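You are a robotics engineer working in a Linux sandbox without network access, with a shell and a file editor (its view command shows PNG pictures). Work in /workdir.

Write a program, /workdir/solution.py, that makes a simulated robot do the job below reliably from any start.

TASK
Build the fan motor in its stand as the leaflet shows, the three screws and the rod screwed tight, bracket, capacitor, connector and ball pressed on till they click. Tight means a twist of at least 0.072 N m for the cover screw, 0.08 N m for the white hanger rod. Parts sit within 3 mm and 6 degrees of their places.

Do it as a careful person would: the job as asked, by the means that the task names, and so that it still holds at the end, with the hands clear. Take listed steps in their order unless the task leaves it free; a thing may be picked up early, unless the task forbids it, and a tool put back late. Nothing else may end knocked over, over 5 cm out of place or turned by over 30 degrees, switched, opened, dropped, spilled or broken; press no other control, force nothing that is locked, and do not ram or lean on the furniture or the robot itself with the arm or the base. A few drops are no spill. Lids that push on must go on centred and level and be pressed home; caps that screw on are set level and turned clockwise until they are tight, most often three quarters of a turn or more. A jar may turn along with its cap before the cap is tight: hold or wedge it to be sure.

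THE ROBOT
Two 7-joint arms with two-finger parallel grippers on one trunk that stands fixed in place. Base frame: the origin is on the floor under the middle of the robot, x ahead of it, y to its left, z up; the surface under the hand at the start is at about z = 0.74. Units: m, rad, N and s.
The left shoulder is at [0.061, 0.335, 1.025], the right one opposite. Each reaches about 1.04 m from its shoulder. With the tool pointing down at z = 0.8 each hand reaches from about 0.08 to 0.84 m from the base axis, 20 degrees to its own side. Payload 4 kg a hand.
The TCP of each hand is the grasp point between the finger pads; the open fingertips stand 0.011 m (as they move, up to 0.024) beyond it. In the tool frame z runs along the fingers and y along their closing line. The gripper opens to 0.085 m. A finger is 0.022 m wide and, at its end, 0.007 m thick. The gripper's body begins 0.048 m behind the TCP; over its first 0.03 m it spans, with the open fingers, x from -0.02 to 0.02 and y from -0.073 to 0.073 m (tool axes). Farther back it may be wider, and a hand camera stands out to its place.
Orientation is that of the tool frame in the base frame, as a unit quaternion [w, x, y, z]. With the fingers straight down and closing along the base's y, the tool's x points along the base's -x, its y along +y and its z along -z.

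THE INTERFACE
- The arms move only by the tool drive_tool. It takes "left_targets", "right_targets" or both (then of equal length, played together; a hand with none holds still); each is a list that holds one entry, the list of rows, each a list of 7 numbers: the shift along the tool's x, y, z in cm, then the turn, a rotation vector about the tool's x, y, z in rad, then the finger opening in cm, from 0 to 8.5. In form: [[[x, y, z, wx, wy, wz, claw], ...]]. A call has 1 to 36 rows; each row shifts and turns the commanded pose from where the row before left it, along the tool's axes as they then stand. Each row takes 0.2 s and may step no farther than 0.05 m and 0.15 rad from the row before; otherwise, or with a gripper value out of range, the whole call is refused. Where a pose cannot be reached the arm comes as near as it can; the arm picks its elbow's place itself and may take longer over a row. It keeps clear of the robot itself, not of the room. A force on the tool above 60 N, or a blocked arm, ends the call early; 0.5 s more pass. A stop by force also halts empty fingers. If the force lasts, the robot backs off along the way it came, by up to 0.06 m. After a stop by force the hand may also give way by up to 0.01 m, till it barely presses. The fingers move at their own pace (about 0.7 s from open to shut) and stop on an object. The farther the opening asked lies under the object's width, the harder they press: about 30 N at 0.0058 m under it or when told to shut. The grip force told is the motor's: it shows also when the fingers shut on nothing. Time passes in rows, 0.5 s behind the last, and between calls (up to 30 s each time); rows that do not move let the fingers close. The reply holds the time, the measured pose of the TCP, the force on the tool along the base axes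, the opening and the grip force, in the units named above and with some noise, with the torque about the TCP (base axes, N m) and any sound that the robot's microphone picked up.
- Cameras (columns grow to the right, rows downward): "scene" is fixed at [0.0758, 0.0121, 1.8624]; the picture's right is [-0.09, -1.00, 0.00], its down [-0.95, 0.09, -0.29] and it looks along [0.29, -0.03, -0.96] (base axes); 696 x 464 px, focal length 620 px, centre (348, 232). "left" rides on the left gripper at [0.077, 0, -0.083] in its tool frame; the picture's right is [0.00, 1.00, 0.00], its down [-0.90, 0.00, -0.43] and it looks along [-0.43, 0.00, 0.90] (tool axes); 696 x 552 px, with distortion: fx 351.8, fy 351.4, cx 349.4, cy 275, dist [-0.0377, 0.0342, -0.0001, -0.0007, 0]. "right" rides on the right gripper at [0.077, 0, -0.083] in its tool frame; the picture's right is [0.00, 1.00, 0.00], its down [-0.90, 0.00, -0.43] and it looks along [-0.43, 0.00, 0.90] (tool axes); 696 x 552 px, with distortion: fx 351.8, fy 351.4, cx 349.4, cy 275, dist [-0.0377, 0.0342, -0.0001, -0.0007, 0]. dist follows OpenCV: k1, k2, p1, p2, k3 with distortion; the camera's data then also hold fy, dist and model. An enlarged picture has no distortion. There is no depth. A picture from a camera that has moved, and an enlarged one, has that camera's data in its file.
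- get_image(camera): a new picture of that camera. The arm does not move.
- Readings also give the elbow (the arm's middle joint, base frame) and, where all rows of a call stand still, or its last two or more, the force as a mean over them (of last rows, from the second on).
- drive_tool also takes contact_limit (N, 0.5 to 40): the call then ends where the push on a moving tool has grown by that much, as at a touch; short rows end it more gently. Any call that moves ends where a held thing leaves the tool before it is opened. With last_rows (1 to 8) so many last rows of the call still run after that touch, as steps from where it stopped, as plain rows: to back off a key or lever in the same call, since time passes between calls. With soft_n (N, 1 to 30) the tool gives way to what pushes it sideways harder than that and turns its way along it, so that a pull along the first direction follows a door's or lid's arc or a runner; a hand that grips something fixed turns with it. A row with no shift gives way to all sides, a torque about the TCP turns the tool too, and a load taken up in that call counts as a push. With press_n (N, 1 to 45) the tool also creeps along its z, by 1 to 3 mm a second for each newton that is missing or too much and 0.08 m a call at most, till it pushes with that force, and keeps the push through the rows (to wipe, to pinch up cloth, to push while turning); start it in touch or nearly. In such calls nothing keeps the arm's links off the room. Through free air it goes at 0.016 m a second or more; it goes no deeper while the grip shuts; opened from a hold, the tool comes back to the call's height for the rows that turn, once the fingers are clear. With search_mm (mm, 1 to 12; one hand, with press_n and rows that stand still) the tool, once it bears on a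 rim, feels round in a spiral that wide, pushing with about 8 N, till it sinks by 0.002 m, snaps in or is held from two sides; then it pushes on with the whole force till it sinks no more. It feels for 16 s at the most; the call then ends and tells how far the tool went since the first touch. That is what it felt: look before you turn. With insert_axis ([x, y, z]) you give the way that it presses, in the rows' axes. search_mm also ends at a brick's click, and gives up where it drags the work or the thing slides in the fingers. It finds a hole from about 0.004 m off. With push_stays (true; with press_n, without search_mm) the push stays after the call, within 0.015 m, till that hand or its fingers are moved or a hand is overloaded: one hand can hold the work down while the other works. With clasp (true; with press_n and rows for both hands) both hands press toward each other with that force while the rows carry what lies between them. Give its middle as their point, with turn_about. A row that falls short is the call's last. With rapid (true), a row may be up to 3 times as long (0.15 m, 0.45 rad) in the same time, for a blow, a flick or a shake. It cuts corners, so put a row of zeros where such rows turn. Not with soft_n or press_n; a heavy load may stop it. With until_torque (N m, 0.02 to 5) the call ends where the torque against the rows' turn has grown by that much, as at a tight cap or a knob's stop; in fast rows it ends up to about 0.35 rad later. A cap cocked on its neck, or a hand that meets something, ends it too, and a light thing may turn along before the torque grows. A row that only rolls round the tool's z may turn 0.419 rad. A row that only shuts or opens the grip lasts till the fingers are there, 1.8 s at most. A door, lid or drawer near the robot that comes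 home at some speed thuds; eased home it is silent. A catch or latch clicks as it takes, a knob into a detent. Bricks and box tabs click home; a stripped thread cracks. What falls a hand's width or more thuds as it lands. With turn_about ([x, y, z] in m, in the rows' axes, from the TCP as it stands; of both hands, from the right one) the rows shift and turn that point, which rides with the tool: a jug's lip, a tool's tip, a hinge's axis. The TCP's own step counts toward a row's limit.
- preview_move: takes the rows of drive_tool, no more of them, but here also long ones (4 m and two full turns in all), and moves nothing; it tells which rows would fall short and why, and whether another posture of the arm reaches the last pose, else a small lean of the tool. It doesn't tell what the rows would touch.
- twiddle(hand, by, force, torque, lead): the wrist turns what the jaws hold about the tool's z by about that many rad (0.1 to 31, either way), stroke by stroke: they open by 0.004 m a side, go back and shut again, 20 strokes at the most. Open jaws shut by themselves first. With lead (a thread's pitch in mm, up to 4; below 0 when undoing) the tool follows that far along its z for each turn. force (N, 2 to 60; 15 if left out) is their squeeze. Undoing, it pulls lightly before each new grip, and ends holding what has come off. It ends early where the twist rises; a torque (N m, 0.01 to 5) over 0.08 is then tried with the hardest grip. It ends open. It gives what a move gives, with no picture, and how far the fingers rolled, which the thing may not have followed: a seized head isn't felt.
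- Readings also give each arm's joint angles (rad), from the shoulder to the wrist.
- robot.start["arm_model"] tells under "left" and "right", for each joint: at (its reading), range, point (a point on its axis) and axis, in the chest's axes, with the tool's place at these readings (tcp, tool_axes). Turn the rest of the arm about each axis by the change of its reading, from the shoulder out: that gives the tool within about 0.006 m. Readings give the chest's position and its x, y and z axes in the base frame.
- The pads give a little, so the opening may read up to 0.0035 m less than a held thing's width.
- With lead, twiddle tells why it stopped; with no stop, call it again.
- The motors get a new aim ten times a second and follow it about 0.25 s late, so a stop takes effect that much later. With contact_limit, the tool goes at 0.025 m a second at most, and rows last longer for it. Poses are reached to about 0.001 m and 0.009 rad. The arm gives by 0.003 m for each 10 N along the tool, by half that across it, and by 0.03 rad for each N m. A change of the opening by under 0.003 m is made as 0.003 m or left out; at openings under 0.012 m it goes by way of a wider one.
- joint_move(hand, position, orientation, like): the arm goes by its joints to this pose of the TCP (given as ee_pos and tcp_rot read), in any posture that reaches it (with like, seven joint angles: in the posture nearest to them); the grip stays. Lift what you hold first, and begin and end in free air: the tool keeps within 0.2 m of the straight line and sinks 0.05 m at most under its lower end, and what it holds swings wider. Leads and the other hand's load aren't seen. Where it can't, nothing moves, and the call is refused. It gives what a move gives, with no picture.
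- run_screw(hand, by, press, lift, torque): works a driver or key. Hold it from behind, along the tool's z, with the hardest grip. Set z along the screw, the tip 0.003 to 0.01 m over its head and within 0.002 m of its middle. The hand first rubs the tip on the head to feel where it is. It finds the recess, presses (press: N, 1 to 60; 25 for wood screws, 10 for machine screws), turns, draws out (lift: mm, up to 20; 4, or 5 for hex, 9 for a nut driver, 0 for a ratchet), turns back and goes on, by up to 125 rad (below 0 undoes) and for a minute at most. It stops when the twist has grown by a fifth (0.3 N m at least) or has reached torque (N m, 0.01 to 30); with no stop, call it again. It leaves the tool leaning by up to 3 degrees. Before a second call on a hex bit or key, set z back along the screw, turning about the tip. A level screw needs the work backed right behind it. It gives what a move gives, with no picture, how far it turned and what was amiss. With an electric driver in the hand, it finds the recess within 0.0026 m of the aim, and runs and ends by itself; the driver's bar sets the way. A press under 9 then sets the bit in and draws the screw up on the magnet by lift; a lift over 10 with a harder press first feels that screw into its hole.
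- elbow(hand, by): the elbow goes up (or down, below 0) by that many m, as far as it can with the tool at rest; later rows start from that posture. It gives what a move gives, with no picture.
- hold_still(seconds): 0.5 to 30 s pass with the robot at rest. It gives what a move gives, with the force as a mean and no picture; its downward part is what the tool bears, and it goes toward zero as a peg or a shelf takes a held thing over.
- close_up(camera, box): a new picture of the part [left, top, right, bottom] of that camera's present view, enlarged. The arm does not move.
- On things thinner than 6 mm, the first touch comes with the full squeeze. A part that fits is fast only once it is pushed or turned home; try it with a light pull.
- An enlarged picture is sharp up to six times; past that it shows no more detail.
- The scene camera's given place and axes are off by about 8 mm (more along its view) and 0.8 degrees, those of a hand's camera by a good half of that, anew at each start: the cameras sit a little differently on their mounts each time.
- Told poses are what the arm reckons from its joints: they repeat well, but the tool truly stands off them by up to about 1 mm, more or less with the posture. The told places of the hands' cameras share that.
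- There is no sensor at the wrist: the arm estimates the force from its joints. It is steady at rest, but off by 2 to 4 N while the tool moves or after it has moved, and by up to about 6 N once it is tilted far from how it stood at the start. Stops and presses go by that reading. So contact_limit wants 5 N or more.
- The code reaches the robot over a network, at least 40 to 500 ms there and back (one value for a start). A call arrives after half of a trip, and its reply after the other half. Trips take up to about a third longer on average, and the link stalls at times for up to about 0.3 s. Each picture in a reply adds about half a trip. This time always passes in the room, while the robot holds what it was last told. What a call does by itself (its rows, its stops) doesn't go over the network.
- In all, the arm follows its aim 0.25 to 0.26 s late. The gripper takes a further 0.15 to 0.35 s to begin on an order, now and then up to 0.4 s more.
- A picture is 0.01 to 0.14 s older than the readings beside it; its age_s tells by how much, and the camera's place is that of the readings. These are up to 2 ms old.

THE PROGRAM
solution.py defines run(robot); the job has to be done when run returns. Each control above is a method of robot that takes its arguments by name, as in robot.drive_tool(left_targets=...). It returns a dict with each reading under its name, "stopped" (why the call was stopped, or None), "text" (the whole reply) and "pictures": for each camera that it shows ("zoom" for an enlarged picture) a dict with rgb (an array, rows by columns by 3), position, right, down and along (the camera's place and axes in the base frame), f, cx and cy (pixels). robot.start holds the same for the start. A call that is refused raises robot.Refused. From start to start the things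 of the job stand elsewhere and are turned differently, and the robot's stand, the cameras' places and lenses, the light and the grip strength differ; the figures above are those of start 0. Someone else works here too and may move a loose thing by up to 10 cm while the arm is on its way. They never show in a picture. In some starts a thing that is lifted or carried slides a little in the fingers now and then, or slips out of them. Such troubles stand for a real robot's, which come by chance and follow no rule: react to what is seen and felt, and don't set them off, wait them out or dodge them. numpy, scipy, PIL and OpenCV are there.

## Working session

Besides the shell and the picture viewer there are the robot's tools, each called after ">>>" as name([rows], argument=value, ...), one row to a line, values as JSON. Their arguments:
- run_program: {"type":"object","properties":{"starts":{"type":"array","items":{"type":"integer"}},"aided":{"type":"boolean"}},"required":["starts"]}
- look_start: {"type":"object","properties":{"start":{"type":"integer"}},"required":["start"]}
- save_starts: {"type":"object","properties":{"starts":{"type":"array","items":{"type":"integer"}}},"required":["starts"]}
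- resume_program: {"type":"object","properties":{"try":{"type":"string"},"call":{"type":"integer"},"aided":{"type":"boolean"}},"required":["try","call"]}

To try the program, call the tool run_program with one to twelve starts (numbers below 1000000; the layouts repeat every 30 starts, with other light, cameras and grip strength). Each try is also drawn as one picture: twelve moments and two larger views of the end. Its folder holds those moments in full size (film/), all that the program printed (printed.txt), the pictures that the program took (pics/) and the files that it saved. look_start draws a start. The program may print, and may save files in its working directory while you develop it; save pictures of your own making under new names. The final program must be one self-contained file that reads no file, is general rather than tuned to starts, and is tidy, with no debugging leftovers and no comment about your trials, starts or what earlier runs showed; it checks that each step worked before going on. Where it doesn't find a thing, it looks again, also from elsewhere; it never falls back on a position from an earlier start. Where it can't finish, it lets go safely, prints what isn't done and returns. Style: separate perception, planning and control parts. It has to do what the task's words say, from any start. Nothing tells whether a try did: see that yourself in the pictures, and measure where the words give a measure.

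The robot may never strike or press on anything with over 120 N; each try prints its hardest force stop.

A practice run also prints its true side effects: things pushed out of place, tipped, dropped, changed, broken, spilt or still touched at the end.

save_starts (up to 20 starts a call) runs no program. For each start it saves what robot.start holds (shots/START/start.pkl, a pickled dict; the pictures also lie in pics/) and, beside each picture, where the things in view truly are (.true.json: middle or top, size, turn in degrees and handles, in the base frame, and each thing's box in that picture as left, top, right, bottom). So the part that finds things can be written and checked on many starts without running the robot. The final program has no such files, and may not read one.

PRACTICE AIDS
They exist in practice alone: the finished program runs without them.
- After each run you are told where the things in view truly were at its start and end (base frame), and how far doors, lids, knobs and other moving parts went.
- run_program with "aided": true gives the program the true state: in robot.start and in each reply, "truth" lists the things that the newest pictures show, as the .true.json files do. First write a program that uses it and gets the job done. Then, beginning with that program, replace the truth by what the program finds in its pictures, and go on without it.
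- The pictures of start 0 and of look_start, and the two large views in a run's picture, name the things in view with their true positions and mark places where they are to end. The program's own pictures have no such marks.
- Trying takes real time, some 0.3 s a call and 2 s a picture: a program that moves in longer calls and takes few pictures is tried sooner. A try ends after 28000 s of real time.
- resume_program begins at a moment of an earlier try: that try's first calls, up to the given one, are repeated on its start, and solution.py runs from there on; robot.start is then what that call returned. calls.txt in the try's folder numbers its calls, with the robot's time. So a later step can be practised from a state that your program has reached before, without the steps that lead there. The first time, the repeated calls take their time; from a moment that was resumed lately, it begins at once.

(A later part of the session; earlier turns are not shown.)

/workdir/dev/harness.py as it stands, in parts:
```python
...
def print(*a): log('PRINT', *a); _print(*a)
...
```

```bash
cd /workdir; cat src/g_job.py
```

```text
# ======================================================================================
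# Control: the job
# ======================================================================================

IN_HAND = (3 * MM, 0.05 * MM, 1 * MM, 0.005, 0.1, 0.005)
BUILT_IN = (MM, MM, 0.02 * MM, 0.001, 0.001, 0.02)
SEARCH = [0, 0] + [0.6 * MM * heading(k * np.pi / 2) for k in (0, 2, 1, 3)] + [1.3 * MM * heading(k + 0.5) for k in range(6)]


class Job:
    """Builds the motor."""

    def __init__(self, robot):
        self.link, self.scene = Link(robot), Scene()
        self.hands = Hand(self.link, 'left'), Hand(self.link, 'right')
        self.steps = leaflet_steps()

    # ---- Getting about ----

    def other(self, hand):
        return self.hands[hand is self.hands[0]]

    def obstacles(self, hand):
        other = self.other(hand)
        return [*self.scene.things, other.body, *([other.carried] if other.load else [])]

    def travel(self, hand, goal, rest=0):
        waypoints = route(hand.arm, hand.aim, goal, hand.outline, self.obstacles(hand), self.scene.bench + BOARD_HEIGHT)
        for pose in waypoints:
            hand.move(pose, rest=rest if pose is goal else 0)

    def park(self, hand):
        if np.linalg.norm(hand.aim.p - hand.home.p) > 0.01:
            self.travel(hand, hand.home)

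    def look(self, hand, point, radius=0.06, distance=0.19, slant=12, bearing=None):
        self.park(self.other(hand))
        bearing = hand.arm.azimuth(point) if bearing is None else bearing
        self.travel(hand, viewpoint(hand.arm, bearing, hand.outline, self.obstacles(hand), point, distance, slant * DEG), 2)
        return hand.picture(point, radius, [hand.carried] if hand.load else [])

    def look_twice(self, hand, thing):
        """Two close views of a thing, at different slants."""
        size = thing.shape.size
        if not hand.load and hand.claw < 0.05:
            hand.set_claw(0.06)
        views = [self.look(hand, thing.middle, max(0.06, 1.2 * size), 0.17 + 1.3 * size, slant) for slant in (12, 32)]
        for view in views:
            view.explain(self.scene.near(thing.middle, 0.1, but=thing))
        return views

    # ---- Finding things ----

    def set_up(self):
        for hand in self.hands[::-1]:
            hand.swing_to(hand.home)
        self.find_motor(self.hands[0])
        for hand in self.hands:
            self.calibrate(hand)
        self.scene.fixtures = [Thing(LEAFLET, self.scene.motor @ Pose([0.195, 0.078, -RIM_HEIGHT]))]
        self.survey([step.shape for step in self.steps] + [STRIP, DRIVER])

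    def find_motor(self, hand):
        for x, y in (0.44, 0.1), (0.36, 0.1), (0.4, -0.1), (0.44, 0.3):
            spot = np.array([x, y, 1.12])
            self.travel(hand, leaning(pointing_down(spot, 0), np.pi, 0.3, spot), 2)
            stand = find_stand(hand.picture(np.array([x + 0.06, y - 0.02, BENCH_TOP]), 0.22), BENCH_TOP)
            if stand:
                return self.note_motor(upright([*stand.p[:2], BENCH_TOP + RIM_HEIGHT], stand.yaw))
        raise Failure('the stand is not to be seen')

    def note_motor(self, pose):
        self.scene.motor, self.scene.built['lower cover'] = pose, Thing(LOWER_COVER, pose)

    def calibrate(self, hand):
        """Finds how the hand's camera sits, from views of the stand and a touch on its plate."""
        motor, views, stands = self.scene.motor, [], []
        for roll, distance in (0, 0.27), (-1.2, 0.2), (1.2, 0.2), (-0.6, 0.24), (0.6, 0.24):
            view = self.look(hand, motor.p, 0.1, distance, 14, hand.arm.azimuth(motor.p) + roll)
            stand = find_stand(view, self.scene.bench, (motor.p, 25 * MM))
            if stand:
                views.append(view)
                stands.append(stand)
            if len(views) >= 3 and calibrate(views, stands)[2] < 0.7 * MM:
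                break
        if len(views) < 3:
            raise Failure(f'the {hand.name} camera does not make out the stand')
        seen = calibrate(views, stands)[1]
        rim = self.feel_height(hand, seen @ np.array([-0.09, 0, PLATE_HEIGHT - RIM_HEIGHT])) + RIM_HEIGHT - PLATE_HEIGHT
        hand.camera_error, seen, _ = calibrate(views, stands, rim)
        hand.white = white_of(views[0], stands[0])
        if hand is self.hands[0]:
            self.note_motor(seen)
        else:
            hand.bias = motor.p - seen.p
            hand.aim = hand.aim.shifted(hand.bias)

    def feel_height(self, hand, point):
        hand.set_claw(0)
        over = pointing_down(point + Z * 0.075, hand.arm.azimuth(point))
        self.travel(hand, over)
        hand.move(over.shifted(-Z * 0.035))
        self.sink(hand, 0.035)
        height = hand.pose.p[2] - finger_length(0) + 0.3 * MM
        hand.move(over)
        hand.set_claw(0.06)
        return height

    def sink(self, hand, depth):
        """Goes down gently till the tool bears on something. Gives the way that was left."""
        bottom = hand.aim.p[2] - depth
        for _ in range(4):
            before = hand.aim.p[2]
            if not hand.feel(Z * (bottom - before)):
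                return 0.0
            self.check_load(hand)
            if before - hand.aim.p[2] < 1.2 * MM or hand.aim.p[2] - bottom < MM:
                break
        return hand.aim.p[2] - bottom

    def survey(self, shapes, thorough=False):
        """Looks over the bench on both sides of the stand for things of these shapes."""
        xs, ys = ((-0.15, 0.01, 0.16), (0.1, 0.29, 0.46)) if thorough else ((-0.1, 0.11), (0.19, 0.39))
        views = []
        for hand in self.hands[::-1]:
            for row, y in enumerate(ys):
                for x in xs[::-1] if row % 2 else xs:
                    point = self.scene.motor.p + [x, y * hand.side, BOARD_HEIGHT - RIM_HEIGHT]
                    views.append(self.look(hand, point, 0.135, 0.345, 10))
        self.note(recognise(views, shapes, self.scene.bench, self.scene.things))

    def note(self, things):
        for thing in things:
            (self.scene.fixtures if thing.shape in (STRIP, DRIVER) else self.scene.loose).append(thing)

    def search(self, shape, point):
        """Looks for a thing that is no longer where it was: first near there, then everywhere."""
        count = len(self.scene.loose)
        hand = self.hands[int(point[1] < self.scene.motor.p[1])]
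        point = np.r_[point[:2], self.scene.bench + BOARD_HEIGHT]
        self.note(recognise([self.look(hand, point, 0.135, 0.345, 10)], [shape], self.scene.bench, self.scene.things))
        for thorough in False, True:
            if len(self.scene.loose) == count:
                self.survey([shape], thorough)

    def examine(self, hand, thing):
        """Measures a loose thing from close by. Gives it anew, with the ground that it rests on."""
        views, shape, bench = self.look_twice(hand, thing), thing.shape, self.scene.bench
        self.scene.loose.remove(thing)
        starts = [thing.pose] + sightings(views[0], shape, bench + BOARD_HEIGHT, 1, (thing.middle, 12 * MM))
        seen = finest(settle(shape, start, views, bench) for start in starts if possible(Thing(shape, start), self.scene.things))
        if seen is None or seen.quality < LEAST_QUALITY:
            self.search(shape, thing.middle)
            raise Failure(f'the {shape.name} was not where it had been seen')
        seen = right_way_up(seen, views[0])
        self.scene.loose.append(seen)
        return seen, Ground(views[0], seen.middle, bench)

    # ---- Taking things ----

    def fetch(self, step):
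        """Gets the step's part into a hand that can put it in. Gives that hand."""
        for _ in range(4):
            if not any(thing.shape is step.shape for thing in self.scene.loose):
                self.search(step.shape, self.scene.motor.p)
            things = [thing for thing in self.scene.loose if thing.shape is step.shape]
            if not things:
                raise Failure(f'no {step.shape.name} is to be found')
            thing = max(things, key=lambda thing: room(thing.skin, self.scene.near(thing.middle, 0.05, but=thing)) - thing.pose.tilt)
            hand = self.hands[int(thing.middle[1] < self.scene.motor.p[1])]
            thing, ground = self.examine(hand, thing)
            grasp, purpose = self.choose_grasp(self.hands, thing, ground, step)
            if grasp.hand is not hand:
                hand = grasp.hand
                thing, ground = self.examine(hand, thing)
                grasp, purpose = self.choose_grasp([hand], thing, ground, step)
            self.pick(grasp, thing)
            if purpose == 'work':
                return hand
            if purpose == 'pass':
                return self.pass_over(hand, step)
            self.lay_down(hand, thing.lie)
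        raise Failure(f'the {step.shape.name} offers no hold')

    def choose_grasp(self, hands, thing, ground, step):
        """A grasp with which to put the thing in, or else to pass it to the other hand, or else to shift it."""
        def workable(grasp):
            cost, tool = self.setting(grasp.hand, step, grasp.tool.inv() @ thing.pose, grasp.width)
            return cost if tool else None

        lies = thing.lie.tilt > 0.1
        holds = PASSING_HOLDS.get(thing.shape, []) if lies else WORKING_HOLDS[thing.shape]
        grasp = plan_grasp(hands, thing, holds, self.scene, ground, (lambda _: 0) if lies else workable)
        if grasp:
            return grasp, 'pass' if lies else 'work'
        holds = SHIFTING_HOLDS.get((thing.shape, lies), []) + holds
        grasp = plan_grasp(hands, thing, holds, self.scene, ground, lambda _: 0)
        if grasp:
            return grasp, 'shift'
        raise Failure(f'there is no room for the fingers at the {thing.shape.name}')

    def pick(self, grasp, thing):
        hand, tool, width, opening = grasp
        over = above(tool, thing)
        hand.set_claw(opening)
        self.travel(hand, over, 2)
        view = hand.picture(thing.middle, max(0.05, 1.2 * thing.shape.size))
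        view.explain(self.scene.near(thing.middle, 0.1, but=thing))
        seen = fit(thing.shape, thing.pose, [view], 1.5 * MM, LEVEL)
        if view.edge_score(thing.shape, seen)[0] < 0.15 or np.linalg.norm(seen.p - thing.pose.p) > 3 * MM:
            raise Failure(f'the {thing.shape.name} has moved')
        to_the_floor = tool.p[2] - finger_length(width) - thing.skin[:, 2].min() < 1.2 * MM
        beyond = 3 * MM * to_the_floor
        if self.sink(hand, hand.aim.p[2] - tool.p[2] + beyond) > beyond + 2.5 * MM:
            hand.move(over)
            raise Failure(f'the fingers met something at the {thing.shape.name}')
        hand.set_claw(0)
        if not hand.holds(width):
            hand.set_claw(opening)
            hand.move(over)
            raise Failure(f'the fingers missed the {thing.shape.name}')
        slip = (hand.pose.inv() @ tool.p) * [1, 0, not to_the_floor]
        hand.load = Load(thing.shape, (tool.inv() @ thing.pose).shifted(slip), width)
        self.scene.loose.remove(thing)
        hand.move(over, 15 * MM)
        self.check_load(hand)

    def check_load(self, hand):
        if hand.load and not hand.holds(hand.load.width):
            raise Failure(f'the {hand.load.shape.name} has slipped from the fingers')

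    def regard(self, hand, view):
        """Finds how the held part sits in the fingers."""
        self.check_load(hand)
        shape, tool = hand.load.shape, hand.pose
        view.explain([])
        seen = fit(shape, hand.carried.pose, [view], 1.5 * MM, IN_HAND, tool.R)
        if view.edge_score(shape, seen)[0] < 0.4:
            middle = hand.carried.middle
            starts = [hand.carried.pose.turned(turn(tool.R[:, 1] * tilt * DEG), middle).shifted(tool.R @ [x * MM, 0, z * MM])
                      for tilt in (-12, 0, 12) for x in (-4, 0, 4) for z in (0, 4)]
            other = max((fit(shape, start, [view], 2 * MM, IN_HAND, tool.R) for start in starts),
                        key=lambda pose: view.edge_score(shape, pose)[0])
            if view.edge_score(shape, other)[0] > view.edge_score(shape, seen)[0] + 0.1:
                seen = other
        hand.load = hand.load._replace(pose=tool.inv() @ seen)

    def pass_over(self, giver, step):
        """Hands a part that is held by its foot to the other hand, which takes it by its top."""
        taker, shape = self.other(giver), step.shape
        width = WORKING_HOLDS[shape][0].width * MM
        meeting = plan_meeting(giver, taker, self.scene, lambda grip: self.setting(taker, step, grip.inv(), width)[1])
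        if not meeting:
            raise Failure(f'the hands cannot meet to pass the {shape.name}')
        showing, grip = meeting
        self.travel(giver, showing, 2)
        self.regard(giver, giver.picture(giver.carried.middle, 0.05))
        taker.set_claw(0.05)
        views = []
        for pose in backed_off(giver.carried.pose @ grip):
            (taker.move if views else functools.partial(self.travel, taker))(pose, rest=2)
            views.append(taker.picture(giver.carried.middle, 0.055, [giver.body]))
        seen = spot(shape, giver.carried.pose, views)
        self.check_load(giver)
        taking = seen @ grip
        taker.set_claw(width + 9 * MM)
        correction = taker.land(taking @ Pose(-Z * 0.015), np.zeros(3), taking.axis, 0.4 * MM)
        taker.feel(taking.p + correction - taker.aim.p)
        slip = (taker.pose.inv() @ taking.p) * [1, 0, 1]
        taker.set_claw(0)
        if not taker.holds(width) or slip[2] > 2.5 * MM:
            taker.set_claw(width + 9 * MM)
            taker.move(taking @ Pose(-Z * 0.05))
            raise Failure(f'the {taker.name} hand missed the {shape.name}')
        giver.set_claw(giver.load.width + 8 * MM)
        giver.load, taker.load = None, Load(shape, grip.inv().shifted(slip), width)
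        giver.move(giver.aim @ Pose(-Z * 0.05))
        self.park(giver)
        return taker

    def lay_down(self, hand, lie):
        """Puts the held part down where it has room, resting in that way."""
        shape, carried, width = hand.load
        footing = Thing(shape, hand.carried.pose).footing
        resting = footing.inv() @ hand.carried.pose
        for place in self.scene.free_spots(shape, hand.pose.p)[:40:4]:
            tool = plan_setting(hand.arm, carried @ resting.inv(), width + 8 * MM, Pose(place),
                                self.scene.things, 0.03, 0, 0)[1]
            if tool:
                self.travel(hand, tool.shifted(Z * 0.03))
                self.sink(hand, 0.036)
                self.scene.loose.append(hand.carried)
                return self.let_go(hand)
        raise Failure(f'there is no room to lay down the {shape.name}')

    def let_go(self, hand):
        thing, width = hand.carried, hand.load.width
        hand.load = None
        hand.set_claw(width + 8 * MM)
        hand.move(above(hand.aim, thing), 15 * MM)

    # ---- Putting things in ----

    def setting(self, hand, step, carried, width, now=None):
        return plan_setting(hand.arm, carried, width + 8 * MM, seat_of(step, self.scene), self.scene.things,
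                            rise_of(step), step.entry * MM, step.shape.turns, now)

    def put_in(self, hand, step):
        """Lowers the held part onto its seat; where it does not enter, looks again and tries beside."""
        rise = rise_of(step)
        tool = self.setting(hand, step, hand.load.pose, hand.load.width)[1]
        if not tool:
            raise Failure(f'the {step.name} cannot be put in as it is held')
        mouth = seat_of(step, self.scene).p + Z * (rise - 8 * MM)
        radius = max(0.055, 1.15 * step.shape.size)
        overhead = self.look(hand, mouth, radius, 0.16 + 1.3 * step.shape.size, 10, lean_and_bearing(tool)[1])
        self.travel(hand, tool.shifted(Z * rise), 2)
        for offset in SEARCH:
            view = hand.picture(hand.carried.pose.p, radius)
            self.regard(hand, view)
            view.hands = [*view.hands, hand.carried]
            self.remeasure(step.mate, [overhead, view])
            tool = self.setting(hand, step, hand.load.pose, hand.load.width, hand.aim)[1]
            if not tool:
                raise Failure(f'the {step.name} cannot be put in as it is held')
            if np.linalg.norm(tool.shifted(Z * rise).p - hand.aim.p) > 3 * MM:
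                hand.move(tool.shifted(Z * rise))
            hand.land(tool.shifted(offset + Z * (rise - 4 * MM)), hand.load.pose.p)
            self.sink(hand, rise - 2 * MM)
            if self.height_over_seat(hand, step) < step.entry * MM:
                return
            hand.move(tool.shifted(Z * rise), rest=2)
        raise Failure(f'the {step.name} does not go in')

    def height_over_seat(self, hand, step):
        return hand.carried.pose.p[2] - seat_of(step, self.scene).p[2]

    def remeasure(self, name, views):
        """Fits a part of the motor anew. The stator may lean a little till the cover is on."""
        thing = self.scene.built[name]
        for view in views:
            view.explain(self.scene.near(thing.middle, 0.1, but=thing))
        leeway = BUILT_IN[:3] + (0.02, 0.02, 0.02) if thing.shape is STATOR else BUILT_IN
        self.scene.built[name] = fitted(thing.shape, thing.pose, views, 1.5 * MM, leeway)

    def press(self, hand, force):
        """Pushes down, harder and harder, till something snaps. Tells whether it did."""
        snaps, start, idle = self.link.snaps, hand.pose.p[2], hand.reading('force')[2]
        for _ in range(12):
            hand.play([hand.aim.shifted(-Z * 1.5 * MM)], rest=1)
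            if self.link.snaps > snaps or hand.reading('force')[2] - idle > force or start - hand.pose.p[2] > 7 * MM:
                break
        hand.play([hand.aim.shifted(Z * (hand.pose.p[2] - hand.aim.p[2]))])
        return self.link.snaps > snaps

    def inspect(self, hand, step):
        """Tells whether a part is seen on its seat."""
        thing = self.scene.built[step.name]
        views = self.look_twice(hand, thing)
        seen = fitted(thing.shape, thing.pose, views, 2 * MM)
        miss = seen.pose.p - seat_of(step, self.scene).p
        self.remeasure(step.name, views)
        return seen.quality > LEAST_QUALITY and np.linalg.norm(miss) < 2.5 * MM and seen.pose.tilt < 4 * DEG

    # ---- Screwing ----

    def twist(self, hand, axis, opening):
        """Opens the fingers, and gives the twist about a vertical axis that they held till then."""
        def torque():
            force, moment = hand.steady()
            return moment[2] + np.cross(hand.pose.p - axis, force)[2]

        held = torque()
        hand.set_claw(opening)
        return held - torque()

    def tighten_screw(self, hand, step):
        screw = self.scene.built[step.name].pose
        plan = plan_screw_strokes([hand, self.other(hand)], screw, self.scene.motor)
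        if not plan:
            raise Failure(f'{step.name} is out of reach')
        hand, offset, first, last = plan
        self.park(self.other(hand))
        hand.set_claw(16 * MM)
        self.travel(hand, screw_tool(screw, offset, first, 0.025))
        self.sink(hand, 0.022)
        forth = [screw_tool(screw, offset, bearing) for bearing in np.linspace(first, last, 13)]
        back = [screw_tool(screw, offset, bearing, 2.5 * MM) for bearing in np.linspace(last, first, 9)]
        tight = 0
        for stroke in range(24):
            if hand.play([forth[0], 0.0, *forth[1:]], rapid=True) or not hand.holds(8.8 * MM):
                break
            if stroke * (first - last) > 7 * np.pi:
                tight = tight + 1 if self.twist(hand, screw.p, 16 * MM) > 0.075 else 0
            if tight == 2 or hand.play([16 * MM, *back], rapid=True):
                break
        hand.set_claw(16 * MM)
        hand.move(hand.aim.shifted(Z * 0.03))
        return tight == 2

    def tighten_rod(self, step):
        rod, bracket = (self.scene.built[name].pose for name in (step.name, 'bracket'))
        plan = plan_rod_turning(self.hands, rod, upright(bracket.p, self.scene.motor.yaw), self.scene.things)
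        if not plan:
            raise Failure('the rod is out of reach')
        turner, turning, holder, holding = plan
        self.park(turner)
        holder.set_claw(56 * MM)
        self.travel(holder, holding @ Pose(-Z * 0.05))
        holder.feel(holding.p - holder.aim.p, 10)
        holder.set_claw(0)
        turner.set_claw(32 * MM)
        rolls = [turning @ upright((0, 0, 0), roll) for roll in np.linspace(-2.5, 2.5, 13)]
        self.travel(turner, rolls[0].shifted(Z * 0.05))
        self.sink(turner, 0.05)
        for stroke in range(6):
            sunk = [pose.shifted(-Z * 1.2 * MM * (stroke + k / 12)) for k, pose in enumerate(rolls)]
            back = [pose.shifted(-Z * 1.2 * MM * (stroke + 1)) for pose in rolls[::-1]]
            turner.play([0.0, *sunk[1:], 32 * MM, *back[1:7 if stroke == 5 else 13]], rapid=True)
        for _ in range(4):
            text = self.link.act('twiddle', hand=turner.name, by=6.0, force=20, torque=0.15, lead=1.5)['text']
            if 'twist' in text:
                break
        turner.aim = turner.pose
        turner.set_claw(32 * MM)
        turner.move(turner.aim.shifted(Z * 0.06))
        self.park(turner)
        holder.set_claw(56 * MM)
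        holder.move(holding @ Pose(-Z * 0.05))
        return holder

    # ---- The steps ----

    def attempt(self, step):
        hand = self.fetch(step)
        snaps = self.link.snaps
        self.put_in(hand, step)
        if step.finish == 'snap' and self.link.snaps == snaps:
            self.press(hand, 30)
        self.scene.built[step.name] = Thing(step.shape, seat_of(step, self.scene))
        self.let_go(hand)
        if step.finish == 'tighten screw':
            self.tighten_screw(hand, step)
        if step.finish == 'tighten rod':
            hand = self.tighten_rod(step)
        self.inspect(hand, step)

    def recover(self):
        """Gets both hands free after a step has failed."""
        for hand in self.hands:
            if hand.load and not hand.holds(hand.load.width):
                lost, hand.load = hand.carried, None
                self.search(lost.shape, lost.middle)
            if hand.load:
                self.lay_down(hand, None)

    def work(self, step):
        for _ in range(5):
            try:
                self.recover()
                return self.attempt(step)
            except Failure as failure:
                print(f'{step.name}: {failure}')
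        raise Failure(f'the {step.name} is not in')


def run(robot):
    job = Job(robot)
    job.set_up()
    for step in job.steps:
        job.work(step)
    for hand in job.hands:
        job.park(hand)
```

>>> run_program(starts=[0,2], aided=true)

```text
start 0: the program ran to its end; ended at 1513 s after 980 calls; force stops 0; side effects: none; picture: runs/022_start0/film.png
truly, at the start (base frame, m): ball bearing middle [0.338, 0.163, 0.753], turned -90.0 degrees; rotor ring middle [0.403, 0.383, 0.755], turned -90.0 degrees; wound stator middle [0.634, 0.405, 0.792], turned 64.0 degrees; brass spacer middle [0.338, 0.298, 0.753], turned -90.0 degrees; ball bearing middle [0.338, 0.233, 0.753], turned -90.0 degrees; upper motor cover middle [0.517, 0.218, 0.766], turned -90.0 degrees; black collar middle [0.339, -0.338, 0.757], turned 119.0 degrees; white bell cover middle [0.563, -0.178, 0.783], turned -90.0 degrees; cover screw middle [0.401, -0.124, 0.752], turned 44.0 degrees; cover screw middle [0.338, -0.183, 0.758], turned -90.0 degrees; cover screw middle [0.324, -0.245, 0.752], turned 39.0 degrees; clip bracket middle [0.463, -0.168, 0.755], turned -90.0 degrees; black box capacitor middle [0.463, -0.248, 0.761], turned -90.0 degrees; blue connector middle [0.514, -0.264, 0.757], turned -25.0 degrees; white hanger rod middle [0.578, -0.283, 0.807], turned -90.0 degrees; black hanger ball middle [0.596, -0.419, 0.759], turned -119.0 degrees
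truly, at the end (base frame, m): ball bearing middle [0.469, 0.007, 0.763], turned -88.0 degrees; rotor ring middle [0.469, 0.007, 0.781], turned -130.0 degrees; wound stator middle [0.469, 0.006, 0.812], turned 24.0 degrees; brass spacer middle [0.469, 0.006, 0.798], turned -110.0 degrees; ball bearing middle [0.469, 0.006, 0.808], turned -111.0 degrees; upper motor cover middle [0.479, 0.006, 0.799], turned -91.0 degrees; black collar middle [0.339, -0.338, 0.757], turned 119.0 degrees; white bell cover middle [0.563, -0.178, 0.783], turned -90.0 degrees; cover screw middle [0.401, -0.124, 0.752], turned 44.0 degrees; cover screw middle [0.338, -0.183, 0.758], turned -90.0 degrees; cover screw middle [0.324, -0.245, 0.752], turned 39.0 degrees; clip bracket middle [0.463, -0.168, 0.755], turned -90.0 degrees; black box capacitor middle [0.463, -0.248, 0.761], turned -90.0 degrees; blue connector middle [0.514, -0.264, 0.757], turned -25.0 degrees; white hanger rod middle [0.578, -0.283, 0.807], turned -90.0 degrees; black hanger ball middle [0.596, -0.419, 0.759], turned -119.0 degrees
stator: the stator has moved
stator: the stator was not where it had been seen
spacer: the spacer does not go in
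spacer: the spacer does not go in
spacer: the spacer does not go in
spacer: the spacer does not go in

start 2: the program ran to its end; ended at 1224 s after 804 calls; force stops 0; side effects: cf spacer is still touched; picture: runs/022_start2/film.png
truly, at the start (base frame, m): ball bearing middle [0.438, 0.263, 0.753], turned -90.0 degrees; rotor ring middle [0.503, 0.483, 0.755], turned -90.0 degrees; wound stator middle [0.733, 0.475, 0.796], turned 114.0 degrees; brass spacer middle [0.397, 0.471, 0.75], turned -136.0 degrees; ball bearing middle [0.438, 0.333, 0.753], turned -90.0 degrees; upper motor cover middle [0.617, 0.318, 0.766], turned -90.0 degrees; black collar middle [0.413, -0.073, 0.757], turned 139.0 degrees; white bell cover middle [0.663, -0.078, 0.783], turned -90.0 degrees; cover screw middle [0.551, -0.142, 0.752], turned 83.0 degrees; cover screw middle [0.422, -0.226, 0.752], turned -91.0 degrees; cover screw middle [0.443, -0.199, 0.752], turned -3.0 degrees; clip bracket middle [0.563, -0.068, 0.755], turned -90.0 degrees; black box capacitor middle [0.443, -0.252, 0.756], turned 84.0 degrees; blue connector middle [0.567, -0.3, 0.757], turned -88.0 degrees; white hanger rod middle [0.678, -0.183, 0.807], turned -90.0 degrees; black hanger ball middle [0.639, -0.287, 0.759], turned 11.0 degrees
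truly, at the end (base frame, m): ball bearing middle [0.568, 0.107, 0.763], turned -89.0 degrees; rotor ring middle [0.569, 0.107, 0.781], turned -130.0 degrees; wound stator middle [0.568, 0.107, 0.812], turned 105.0 degrees; brass spacer middle [0.572, 0.105, 0.878], turned -159.0 degrees; ball bearing middle [0.438, 0.334, 0.753], turned -90.0 degrees; upper motor cover middle [0.617, 0.319, 0.766], turned -90.0 degrees; black collar middle [0.413, -0.073, 0.757], turned 139.0 degrees; white bell cover middle [0.663, -0.078, 0.783], turned -90.0 degrees; cover screw middle [0.551, -0.142, 0.752], turned 83.0 degrees; cover screw middle [0.422, -0.226, 0.752], turned -91.0 degrees; cover screw middle [0.443, -0.199, 0.752], turned -3.0 degrees; clip bracket middle [0.563, -0.068, 0.755], turned -90.0 degrees; black box capacitor middle [0.443, -0.252, 0.756], turned 84.0 degrees; blue connector middle [0.567, -0.3, 0.757], turned -88.0 degrees; white hanger rod middle [0.678, -0.183, 0.807], turned -90.0 degrees; black hanger ball middle [0.639, -0.287, 0.759], turned 11.0 degrees
spacer: the spacer cannot be put in as it is held
spacer: the spacer does not go in
spacer: the spacer does not go in
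spacer: the spacer does not go in
spacer: the spacer does not go in
Traceback (most recent call last):
  File "solution.py", line 1945, in run
    try: _run(SPY)
         ~~~~^^^^^
  File "solution.py", line 1810, in run
    job.work(step)
    ~~~~~~~~^^^^^^
  File "solution.py", line 1931, in work
    return _work(job, step)
  File "solution.py", line 1803, in work
    raise Failure(f'the {step.name} is not in')
<run_path>.Failure: the spacer is not in
```

```bash
cd /workdir; cut -c1-230 runs/022_start0/log.txt | head -150
```

```text
  21    61   sank left left 13.90 at [377.5   5.8 775.6] F [-0.5 -1.7  2.2]
  23    65 calibrated left [-0.   1.2  6.2] [-1.3 -7.4  6.5] motor [467.3   6.2 781.1] tilt 0.0 yaw 0.0 bias [0. 0. 0.] miss 0.35 n 3 white [104.6 100.   87.5]
  41   107   sank right left 29.40 at [380.7   4.5 775.2] F [-0.7 -0.6  0.3]
  43   111 calibrated right [-3.  -1.3  1.5] [ 5.5  5.6 -9.3] motor [467.3   6.2 781.1] tilt 0.0 yaw 0.0 bias [-1.3  0.7  0.4] miss 0.35 n 3 white [107.  100.   85.5]
  63   145 recognised [('screwdriver', 0.62, 395, -254, 768), ('upper cover', 0.87, 507, 216, 766), ('stator', 0.72, 633, 404, 792), ('bell', 0.84, 560, -179, 775), ('rotor ring', 0.98, 402, 381, 755), ('rod', 0.23, 590, -257, 807
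  63   145 ===== lower bearing cpu 74
  69   184 examined left bearing q 0.93 [337.3 162.4 753.6] tilt 0.0 yaw -0.0 moved [-0.4  0.6  0. ] truth d[-0.7 -0.6  0.6] t0 y-90.0
  69   184 grasp work left in footing [-0.   0.  28.9] lean 0 tilt 0 roll 1 open 49.00
  73   190 hover [0.1 0.  0. ] edge 0.94
  74   194   sank left left 0.00 at [336.9 162.6 776. ] F [1.7 0.4 0.4]
  76   198 picked opening 34.40 in hand [ 0.5  0.  28.1] F [-0.6 -0.7 -1.5]
  82   206   regard bearing shift [-2.3  0.  -0.2] turn [-0. 11.  0.] edge 0.84 truth d[-2.5  0.4  0.3] t0 y-89.0
  82   206   remeasured lower cover [0.1 0.2 0. ] tilt 0.0 yaw 0.0 edges [0.33, 0.4]
  90   216   landed corr [0.6 0.3 0. ] miss [-0.6 -0.2 -0.7]
  92   220   sank left left 6.70 at [472.    3.9 789.4] F [ 1.8 -1.9  1.4]
  92   220   over seat 4.70
  94   221   regard bearing shift [0.3 0.  0. ] turn [-0.  -0.1  0. ] edge 0.67 truth d[-2.4  0.8  0.8] t11 y-89.0
  94   221   remeasured lower cover [-0.  0.  0.] tilt 0.0 yaw 0.5 edges [0.33, 0.32]
 101   230   landed corr [1.4 0.7 0. ] miss [ 0.3 -0.  -0.5]
 103   234   sank left left 6.60 at [472.2   4.  789.4] F [ 1.2 -0.9  1.1]
 103   234   over seat 4.60
 105   236   regard bearing shift [-0.4 -0.  -0.1] turn [-0.   1.2  0. ] edge 0.59 truth d[-2.   0.7  0.3] t11 y-89.0
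 105   236   remeasured lower cover [-0.  0.  0.] tilt 0.0 yaw 0.5 edges [0.33, 0.25]
 112   244   landed corr [1.8 0.1 0. ] miss [ 0.  -0.1 -0.7]
 114   248   sank left left 7.20 at [473.    3.8 789.7] F [-0.5  1.   2.2]
 114   248   over seat 5.20
 116   250   regard bearing shift [ 0. -0.  0.] turn [-0.   0.3  0. ] edge 0.58 truth d[-2.7  1.1  0.4] t12 y-89.0
 116   250   remeasured lower cover [0. 0. 0.] tilt 0.0 yaw 0.8 edges [0.33, 0.27]
 121   256   landed corr [ 1.5 -0.1  0. ] miss [ 0.1 -0.1 -0.2]
 123   260   sank left left 7.10 at [472.6   3.2 789.6] F [ 0.1 -1.   1.7]
 123   260   over seat 5.00
 125   261   regard bearing shift [-0.3 -0.  -0. ] turn [ 0.   0.4 -0. ] edge 0.57 truth d[-2.7  0.7  0.6] t12 y-89.0
 125   261   remeasured lower cover [ 0. -0.  0.] tilt 0.0 yaw 0.5 edges [0.33, 0.3]
 128   265   landed corr [1.  0.7 0. ] miss [0.1 0.  0. ]
 130   269   sank left left 7.30 at [473.1   4.2 789.7] F [ 0.9 -0.5  0.8]
 130   269   over seat 5.30
 132   270   regard bearing shift [0.4 0.  0.1] turn [-0.  -1.5  0. ] edge 0.66 truth d[-2.  -0.1  0.9] t12 y-89.0
 132   270   remeasured lower cover [-0.  0.  0.] tilt 0.0 yaw 0.4 edges [0.33, 0.3]
 139   279   landed corr [1.5 0.9 0. ] miss [ 0.4  1.1 -0.2]
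 141   283   sank left left 6.80 at [472.4   3.8 789.5] F [-0.1 -0.5  0.6]
 141   283   over seat 4.80
 143   284   regard bearing shift [-0.8  0.  -0.1] turn [-0.  -0.2  0. ] edge 0.76 truth d[-2.6  0.5  0.7] t11 y-89.0
 143   284   remeasured lower cover [ 0. -0.  0.] tilt 0.1 yaw 0.5 edges [0.33, 0.34]
 150   293   landed corr [ 0.6 -0.1  0. ] miss [-1.  -0.7 -0.6]
 152   297   sank left left 7.00 at [472.3   3.8 789.5] F [-1.2  1.8  1.4]
 152   297   over seat 5.00
 154   298   regard bearing shift [1.1 0.  0.2] turn [-0.  -0.8  0. ] edge 0.85 truth d[-2.3  0.8  0.3] t11 y-89.0
 154   298   remeasured lower cover [-0.   0.1  0. ] tilt 0.1 yaw 0.5 edges [0.33, 0.27]
 161   307   landed corr [1.5 0.2 0. ] miss [0.4 0.3 0.1]
 163   311   sank left left 6.10 at [472.    4.8 789.1] F [ 0.4 -1.6  0.1]
 163   311   over seat 4.20
 172   324   remeasured lower bearing [ 0.7 -0.3  0. ] tilt 0.0 yaw 0.5 edges [0.96, 0.95]
 172   324 inspect lower bearing False miss [ 0.6 -0.3  0.4] tilt 1.2 yaw 0.5 q 0.10 truth d[-0.9 -1.   0.5] t0 y-88.0
 172   324 ===== rotor ring cpu 77
 178   334 examined left rotor ring q 0.90 [402.9 382.3 755.1] tilt 0.0 yaw -0.1 moved [0.5 0.7 0. ] truth d[-0.1 -0.7  0.1] t0 y-90.0
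 178   334 grasp work left in footing [  0.  -56.5  25.5] lean 0 tilt 0 roll 1 open 25.00
 182   341 hover [-0.4  0.1  0. ] edge 0.91
 183   345   sank left left 0.00 at [403.2 326.2 773.7] F [ 1.4  0.3 -0.2]
 185   348 picked opening 12.00 in hand [ -0.2 -56.5  25.6] F [ 1.6  1.1 -2.7]
 191   358   regard rotor ring shift [-2.2  0.   0.5] turn [-0.2  1.3  0. ] edge 0.56 truth d[-2.   1.9 -0.2] t0 y-130.0
 191   358   remeasured lower cover [ 0.8 -0.8  0. ] tilt 0.1 yaw -0.1 edges [0.64, 0.57]
 199   369   landed corr [0.3 0.2 0. ] miss [-0.4 -0.1 -0.6]
 201   372   sank left left 8.20 at [433.2 -39.6 806.2] F [-0.5 -1.2 -2.7]
 201   372   over seat 6.50
 210   386   remeasured rotor ring [-0.1 -1.5  0. ] tilt 0.0 yaw -0.1 edges [0.57, 0.66]
 210   386 inspect rotor ring False miss [ 1.1 -3.   4.1] tilt 3.0 yaw -0.1 q 0.09 truth d[-0.8 -1.   0.2] t4 y-131.0
 210   386 ===== stator cpu 78
 216   396 examined left stator q 0.72 [633.6 403.6 792.1] tilt 0.0 yaw -0.1 moved [-0.3 -0.4  0. ] truth d[-0.4 -1.4  0.1] t0 y64.0
 216   396 grasp work left in footing [ 0.   0.  86.1] lean 0 tilt 0 roll -7 open 28.80
 220   404 hover [-0.5  0.7 -0. ] edge 0.02
 220   404 PRINT stator: the stator has moved
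 230   418 recognised [('stator', 0.42, 729, 399, 792)] of 1
 230   418 PRINT stator: the stator was not where it had been seen
 236   429 examined left stator q 0.67 [729.8 398.6 792.1] tilt 0.0 yaw 0.0 moved [-0.1 -0.3  0. ] truth d[-0.2 -2.4  0.1] t0 y64.0
 236   429 grasp work left in footing [ 0.  -0.  86.1] lean 0 tilt 0 roll -6 open 28.80
 240   438 hover [-0.1  0.2  0. ] edge 0.75
 241   443   sank left left 0.00 at [729.9 397.5 826. ] F [ 0.3 -0.8  1. ]
 243   448 picked opening 14.40 in hand [-0.2 -0.  86.3] F [ 0.2 -1.8 -7. ]
 250   459   regard stator shift [ 0.8  0.  -0.3] turn [-0.2  0.3  0. ] edge 0.80 truth d[-0.7 -0.4 -0.3] t0 y24.0
 250   459   remeasured lower bearing [ 0.3 -0.4  0. ] tilt 0.0 yaw 0.5 edges [0.57, 0.0]
 257   468   landed corr [1.6 0.7 0. ] miss [-0.3  0.9 -0.4]
 258   470   sank left left 0.00 at [467.8   6.2 846.1] F [ 0.3 -0.5 -1.9]
 258   470   over seat -0.00
 267   485   remeasured stator [-0.4  0.5 -0. ] tilt 0.1 yaw 0.0 edges [0.95, 0.87]
 267   485 inspect stator False miss [-0.4  0.5 -0.1] tilt 0.1 yaw 0.0 q 0.09 truth d[-1.1 -0.8  0.1] t0 y24.0
 267   485 ===== spacer cpu 83
 273   495 examined left spacer q 0.86 [337.7 297.1 753.1] tilt 0.0 yaw 0.0 moved [ 0.2  0.3 -0. ] truth d[-0.3 -0.9  0.1] t0 y-90.0
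 273   495 grasp work left in footing [ 0.   0.  27.4] lean 0 tilt 0 roll 7 open 35.50
 277   501 hover [ 0.  0. -0.] edge 0.80
 278   504   sank left left 0.00 at [336.9 297.6 774.6] F [-0.3 -1.3 -0.7]
 280   508 picked opening 21.60 in hand [ 0.8  0.  26.5] F [-1.  -0.7 -0.8]
 286   517   regard spacer shift [-3.7  0.   3.6] turn [-0.   9.6  0. ] edge 0.78 truth d[-3.9  2.4 -3.8] t0 y-130.0
 286   517   remeasured stator [0.2 0.  0. ] tilt 0.1 yaw 0.0 edges [0.95, 0.72]
 294   528   landed corr [ 1.7 -0.   0. ] miss [-0.3 -0.1 -0.6]
 297   533   sank left left 65.20 at [473.6   1.6 885.6] F [ 1.5 -2.7  0.8]
 297   533   over seat 63.20
 299   535   regard spacer shift [-1.   0.  -0.3] turn [-0.  -3.9  0. ] edge 0.65 truth d[-4.2  2.8 -3.1] t33 y-130.0
 299   535   remeasured stator [-0.  -0.2 -0. ] tilt 0.1 yaw 0.0 edges [0.95, 0.63]
 306   544   landed corr [2.4 0.4 0. ] miss [0.6 0.6 0.6]
 308   548   sank left left 64.40 at [473.9   1.8 884.8] F [ 0.6 -0.5  0.4]
 308   548   over seat 62.40
 310   549   regard spacer shift [ 0.3 -0.  -0.4] turn [ 0.  -1.2 -0. ] edge 0.75 truth d[-3.9  2.  -3. ] t36 y-130.0
 310   549   remeasured stator [0.  0.1 0. ] tilt 0.1 yaw 0.0 edges [0.95, 0.64]
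 317   558   landed corr [ 2.4 -0.3  0. ] miss [ 0.8 -0.3  0.2]
 319   562   sank left left 64.10 at [473.5   2.2 884.3] F [ 1.8 -2.2  0.2]
 319   562   over seat 62.10
 321   564   regard spacer shift [ 0.2 -0.  -0.1] turn [-0.  -0.7  0. ] edge 0.74 truth d[-4.1  2.1 -4. ] t37 y-130.0
 321   564   remeasured stator [-0.  -0.1 -0. ] tilt 0.1 yaw 0.0 edges [0.95, 0.66]
 328   572   landed corr [2.5 0.1 0. ] miss [ 0.3  0.2 -0.4]
 330   576   sank left left 63.70 at [472.3   3.4 883.8] F [-0.2  0.4  0.4]
 330   576   over seat 61.60
 332   578   regard spacer shift [ 0.1  0.  -0.2] turn [-0.  -0.5  0. ] edge 0.74 truth d[-3.7  1.2 -3.5] t38 y-130.0
 332   578   remeasured stator [-0.1  0.   0. ] tilt 0.1 yaw 0.0 edges [0.95, 0.66]
 339   587   landed corr [ 2.4 -0.3  0. ] miss [-0.2  0.1 -0.2]
 341   591   sank left left 63.80 at [472.2   3.4 883.8] F [ 1.1 -1.3  0.4]
 341   591   over seat 61.80
 343   592   regard spacer shift [-0.3  0.   0.1] turn [-0.  0.  0.] edge 0.63 truth d[-3.5  1.5 -3.9] t39 y-130.0
 343   592   remeasured stator [0. 0. 0.] tilt 0.1 yaw 0.0 edges [0.95, 0.66]
 350   601   landed corr [ 2.7 -0.5  0. ] miss [ 0.3 -0.2 -0.2]
 352   605   sank left left 63.90 at [473.2   2.3 884. ] F [-0.3 -0.9  1.1]
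 352   605   over seat 61.90
 354   607   regard spacer shift [0.3 0.  0. ] turn [-0.   0.2  0. ] edge 0.65 truth d[-3.9  1.8 -3.9] t40 y-130.0
 354   607   remeasured stator [ 0. -0. -0.] tilt 0.1 yaw 0.0 edges [0.95, 0.66]
 361   616   landed corr [ 1.9 -0.7  0. ] miss [-0.3 -0.3 -0.3]
 363   620   sank left left 63.80 at [473.1   2.6 884. ] F [-0.8 -2.1  1. ]
 363   620   over seat 61.80
 365   621   regard spacer shift [-0.3  0.  -0.1] turn [-0.   0.6  0. ] edge 0.54 truth d[-3.4  1.8 -3.6] t41 y-130.0
 365   621   remeasured stator [-0. -0. -0.] tilt 0.1 yaw 0.0 edges [0.95, 0.66]
 372   630   landed corr [ 2.4 -0.1  0. ] miss [ 0.4  0.4 -0.4]
 374   634   sank left left 63.50 at [472.9   3.4 883.5] F [-0.3 -1.5  0.7]
 374   634   over seat 61.50
 376   636   regard spacer shift [-0.1  0.  -0. ] turn [-0.   0.4  0. ] edge 0.53 truth d[-3.9  1.9 -3.4] t42 y-130.0
 376   636   remeasured stator [ 0.1  0.1 -0. ] tilt 0.1 yaw 0.0 edges [0.95, 0.65]
 383   645   landed corr [2.5 0.3 0. ] miss [0.3 0.5 0.3]
 385   649   sank left left 63.60 at [472.4   3.  883.5] F [ 2.3 -1.1  1.2]
 385   649   over seat 61.60
 387   650   regard spacer shift [-0.2  0.   0.3] turn [-0.   1.8  0. ] edge 0.44 truth d[-3.7  2.8 -4.2] t42 y-130.0
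 387   650   remeasured stator [-0.1 -0.2 -0. ] tilt 0.1 yaw 0.0 edges [0.95, 0.65]
 394   659   landed corr [2.3 0.4 0. ] miss [-0.2  0.5 -0.3]
 396   663   sank left left 63.20 at [473.    1.9 883.2] F [ 1.1 -0.3  1.1]
 396   663   over seat 61.20
 398   665   regard spacer shift [-0.  -0.  -0.2] turn [ 0. -1. -0.] edge 0.54 truth d[-4.   2.3 -3.8] t45 y-130.0
 398   665   remeasured stator [ 0.1  0.1 -0. ] tilt 0.1 yaw 0.0 edges [0.95, 0.63]
 405   674   landed corr [2.1 0.3 0. ] miss [-0.7  0.7 -0.4]
 407   678   sank left left 63.10 at [472.6   1.5 883. ] F [ 1.6 -2.2  0.8]
 407   678   over seat 61.10
 409   679   regard spacer shift [ 0.9  0.  -0. ] turn [-0.  -0.4  0. ] edge 0.64 truth d[-3.1  1.7 -4.1] t49 y-130.0
 409   679   remeasured stator [-0.1 -0.1 -0. ] tilt 0.1 yaw 0.0 edges [0.95, 0.64]
 416   688   landed corr [ 2.6 -1.   0. ] miss [ 0.3 -1.2  0.1]
 418   692   sank left left 62.30 at [473.7   1.5 882.3] F [ 1.  -2.3 -0.2]
```

```bash
cd /workdir; cat dev/show.py | head -30; ls runs/022_start0/ov | head -60 | tr '\n' ' '
cat > dev/ov.py <<'E'
import sys,glob,cv2,numpy as np
# usage: ov.py run ncol scale pat...
run=sys.argv[1]; ncol=int(sys.argv[2]); sc=float(sys.argv[3]); fs=[]
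for p in sys.argv[4:]: fs+=sorted(glob.glob(f'/workdir/runs/{run}/ov/{p}*'))
ims=[cv2.resize(cv2.imread(f),(int(696*sc),int(552*sc)),interpolation=cv2.INTER_AREA) for f in fs]
while len(ims)%ncol: ims.append(ims[0]*0)
cv2.imwrite('/tmp/m.png',np.vstack([np.hstack(ims[i:i+ncol]) for i in range(0,len(ims),ncol)])); print(len(fs))
E
python3 dev/ov.py 022_start0 3 0.75 0082 0286
```

```text
import sys,pickle,cv2,numpy as np,fnmatch,glob
def montage(ims,ncol,out,W=1500):
    ims=[np.ascontiguousarray(i) for i in ims]
    h=max(i.shape[0] for i in ims); w=max(i.shape[1] for i in ims)
    ims=[cv2.copyMakeBorder(i,0,h-i.shape[0],0,w-i.shape[1],0) for i in ims]
    while len(ims)%ncol: ims.append(np.zeros_like(ims[0]))
    M=np.vstack([np.hstack(ims[i:i+ncol]) for i in range(0,len(ims),ncol)])
    if M.shape[1]>W: s=W/M.shape[1]; M=cv2.resize(M,None,fx=s,fy=s,interpolation=cv2.INTER_AREA)
    cv2.imwrite(out,M)
if __name__=='__main__':
    ims=[]
    for f in sys.argv[3].split(','):
      for g in sorted(glob.glob(f'/workdir/runs/{f}/data.pkl')):
        d=pickle.load(open(g,'rb'))
        for k in d:
            if any(fnmatch.fnmatch(k,p) for p in sys.argv[4:]):
                im=np.ascontiguousarray(d[k]['rgb'][:,:,::-1]); cv2.putText(im,g.split('/')[-2][9:]+' '+k,(5,30),0,1,(0,0,255),2); ims.append(im)
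    montage(ims,int(sys.argv[2]),sys.argv[1])
0069_001_examine.jpg 0069_002_examine.jpg 0073_003_hover.jpg 0082_004_regard.jpg 0082_005_mate_lower_cover.jpg 0082_006_mate_lower_cover.jpg 0094_007_regard.jpg 0094_008_mate_lower_cover.jpg 0094_009_mate_lower_cover.jpg 0105_010_regard.jpg 0105_011_mate_lower_cover.jpg 0105_012_mate_lower_cover.jpg 0116_013_regard.jpg 0116_014_mate_lower_cover.jpg 0116_015_mate_lower_cover.jpg 0125_016_regard.jpg 0125_017_mate_lower_cover.jpg 0125_018_mate_lower_cover.jpg 0132_019_regard.jpg 0132_020_mate_lower_cover.jpg 0132_021_mate_lower_cover.jpg 0143_022_regard.jpg 0143_023_mate_lower_cover.jpg 0143_024_mate_lower_cover.jpg 0154_025_regard.jpg 0154_026_mate_lower_cover.jpg 0154_027_mate_lower_cover.jpg 0172_028_mate_lower_bearing.jpg 0172_029_mate_lower_bearing.jpg 0178_030_examine.jpg 0178_031_examine.jpg 0182_032_hover.jpg 0191_033_regard.jpg 0191_034_mate_lower_cover.jpg 0191_035_mate_lower_cover.jpg 0210_036_mate_rotor_ring.jpg 0210_037_mate_rotor_ring.jpg 0216_038_examine.jpg 0216_039_examine.jpg 0220_040_hover.jpg 0230_041_survey.jpg 0236_042_examine.jpg 0236_043_examine.jpg 0240_044_hover.jpg 0250_045_regard.jpg 0250_046_mate_lower_bearing.jpg 0250_047_mate_lower_bearing.jpg 0267_048_mate_stator.jpg 0267_049_mate_stator.jpg 0273_050_examine.jpg 0273_051_examine.jpg 0277_052_hover.jpg 0286_053_regard.jpg 0286_054_mate_stator.jpg 0286_055_mate_stator.jpg 0299_056_regard.jpg 0299_057_mate_stator.jpg 0299_058_mate_stator.jpg 0310_059_regard.jpg 0310_060_mate_stator.jpg 6
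```

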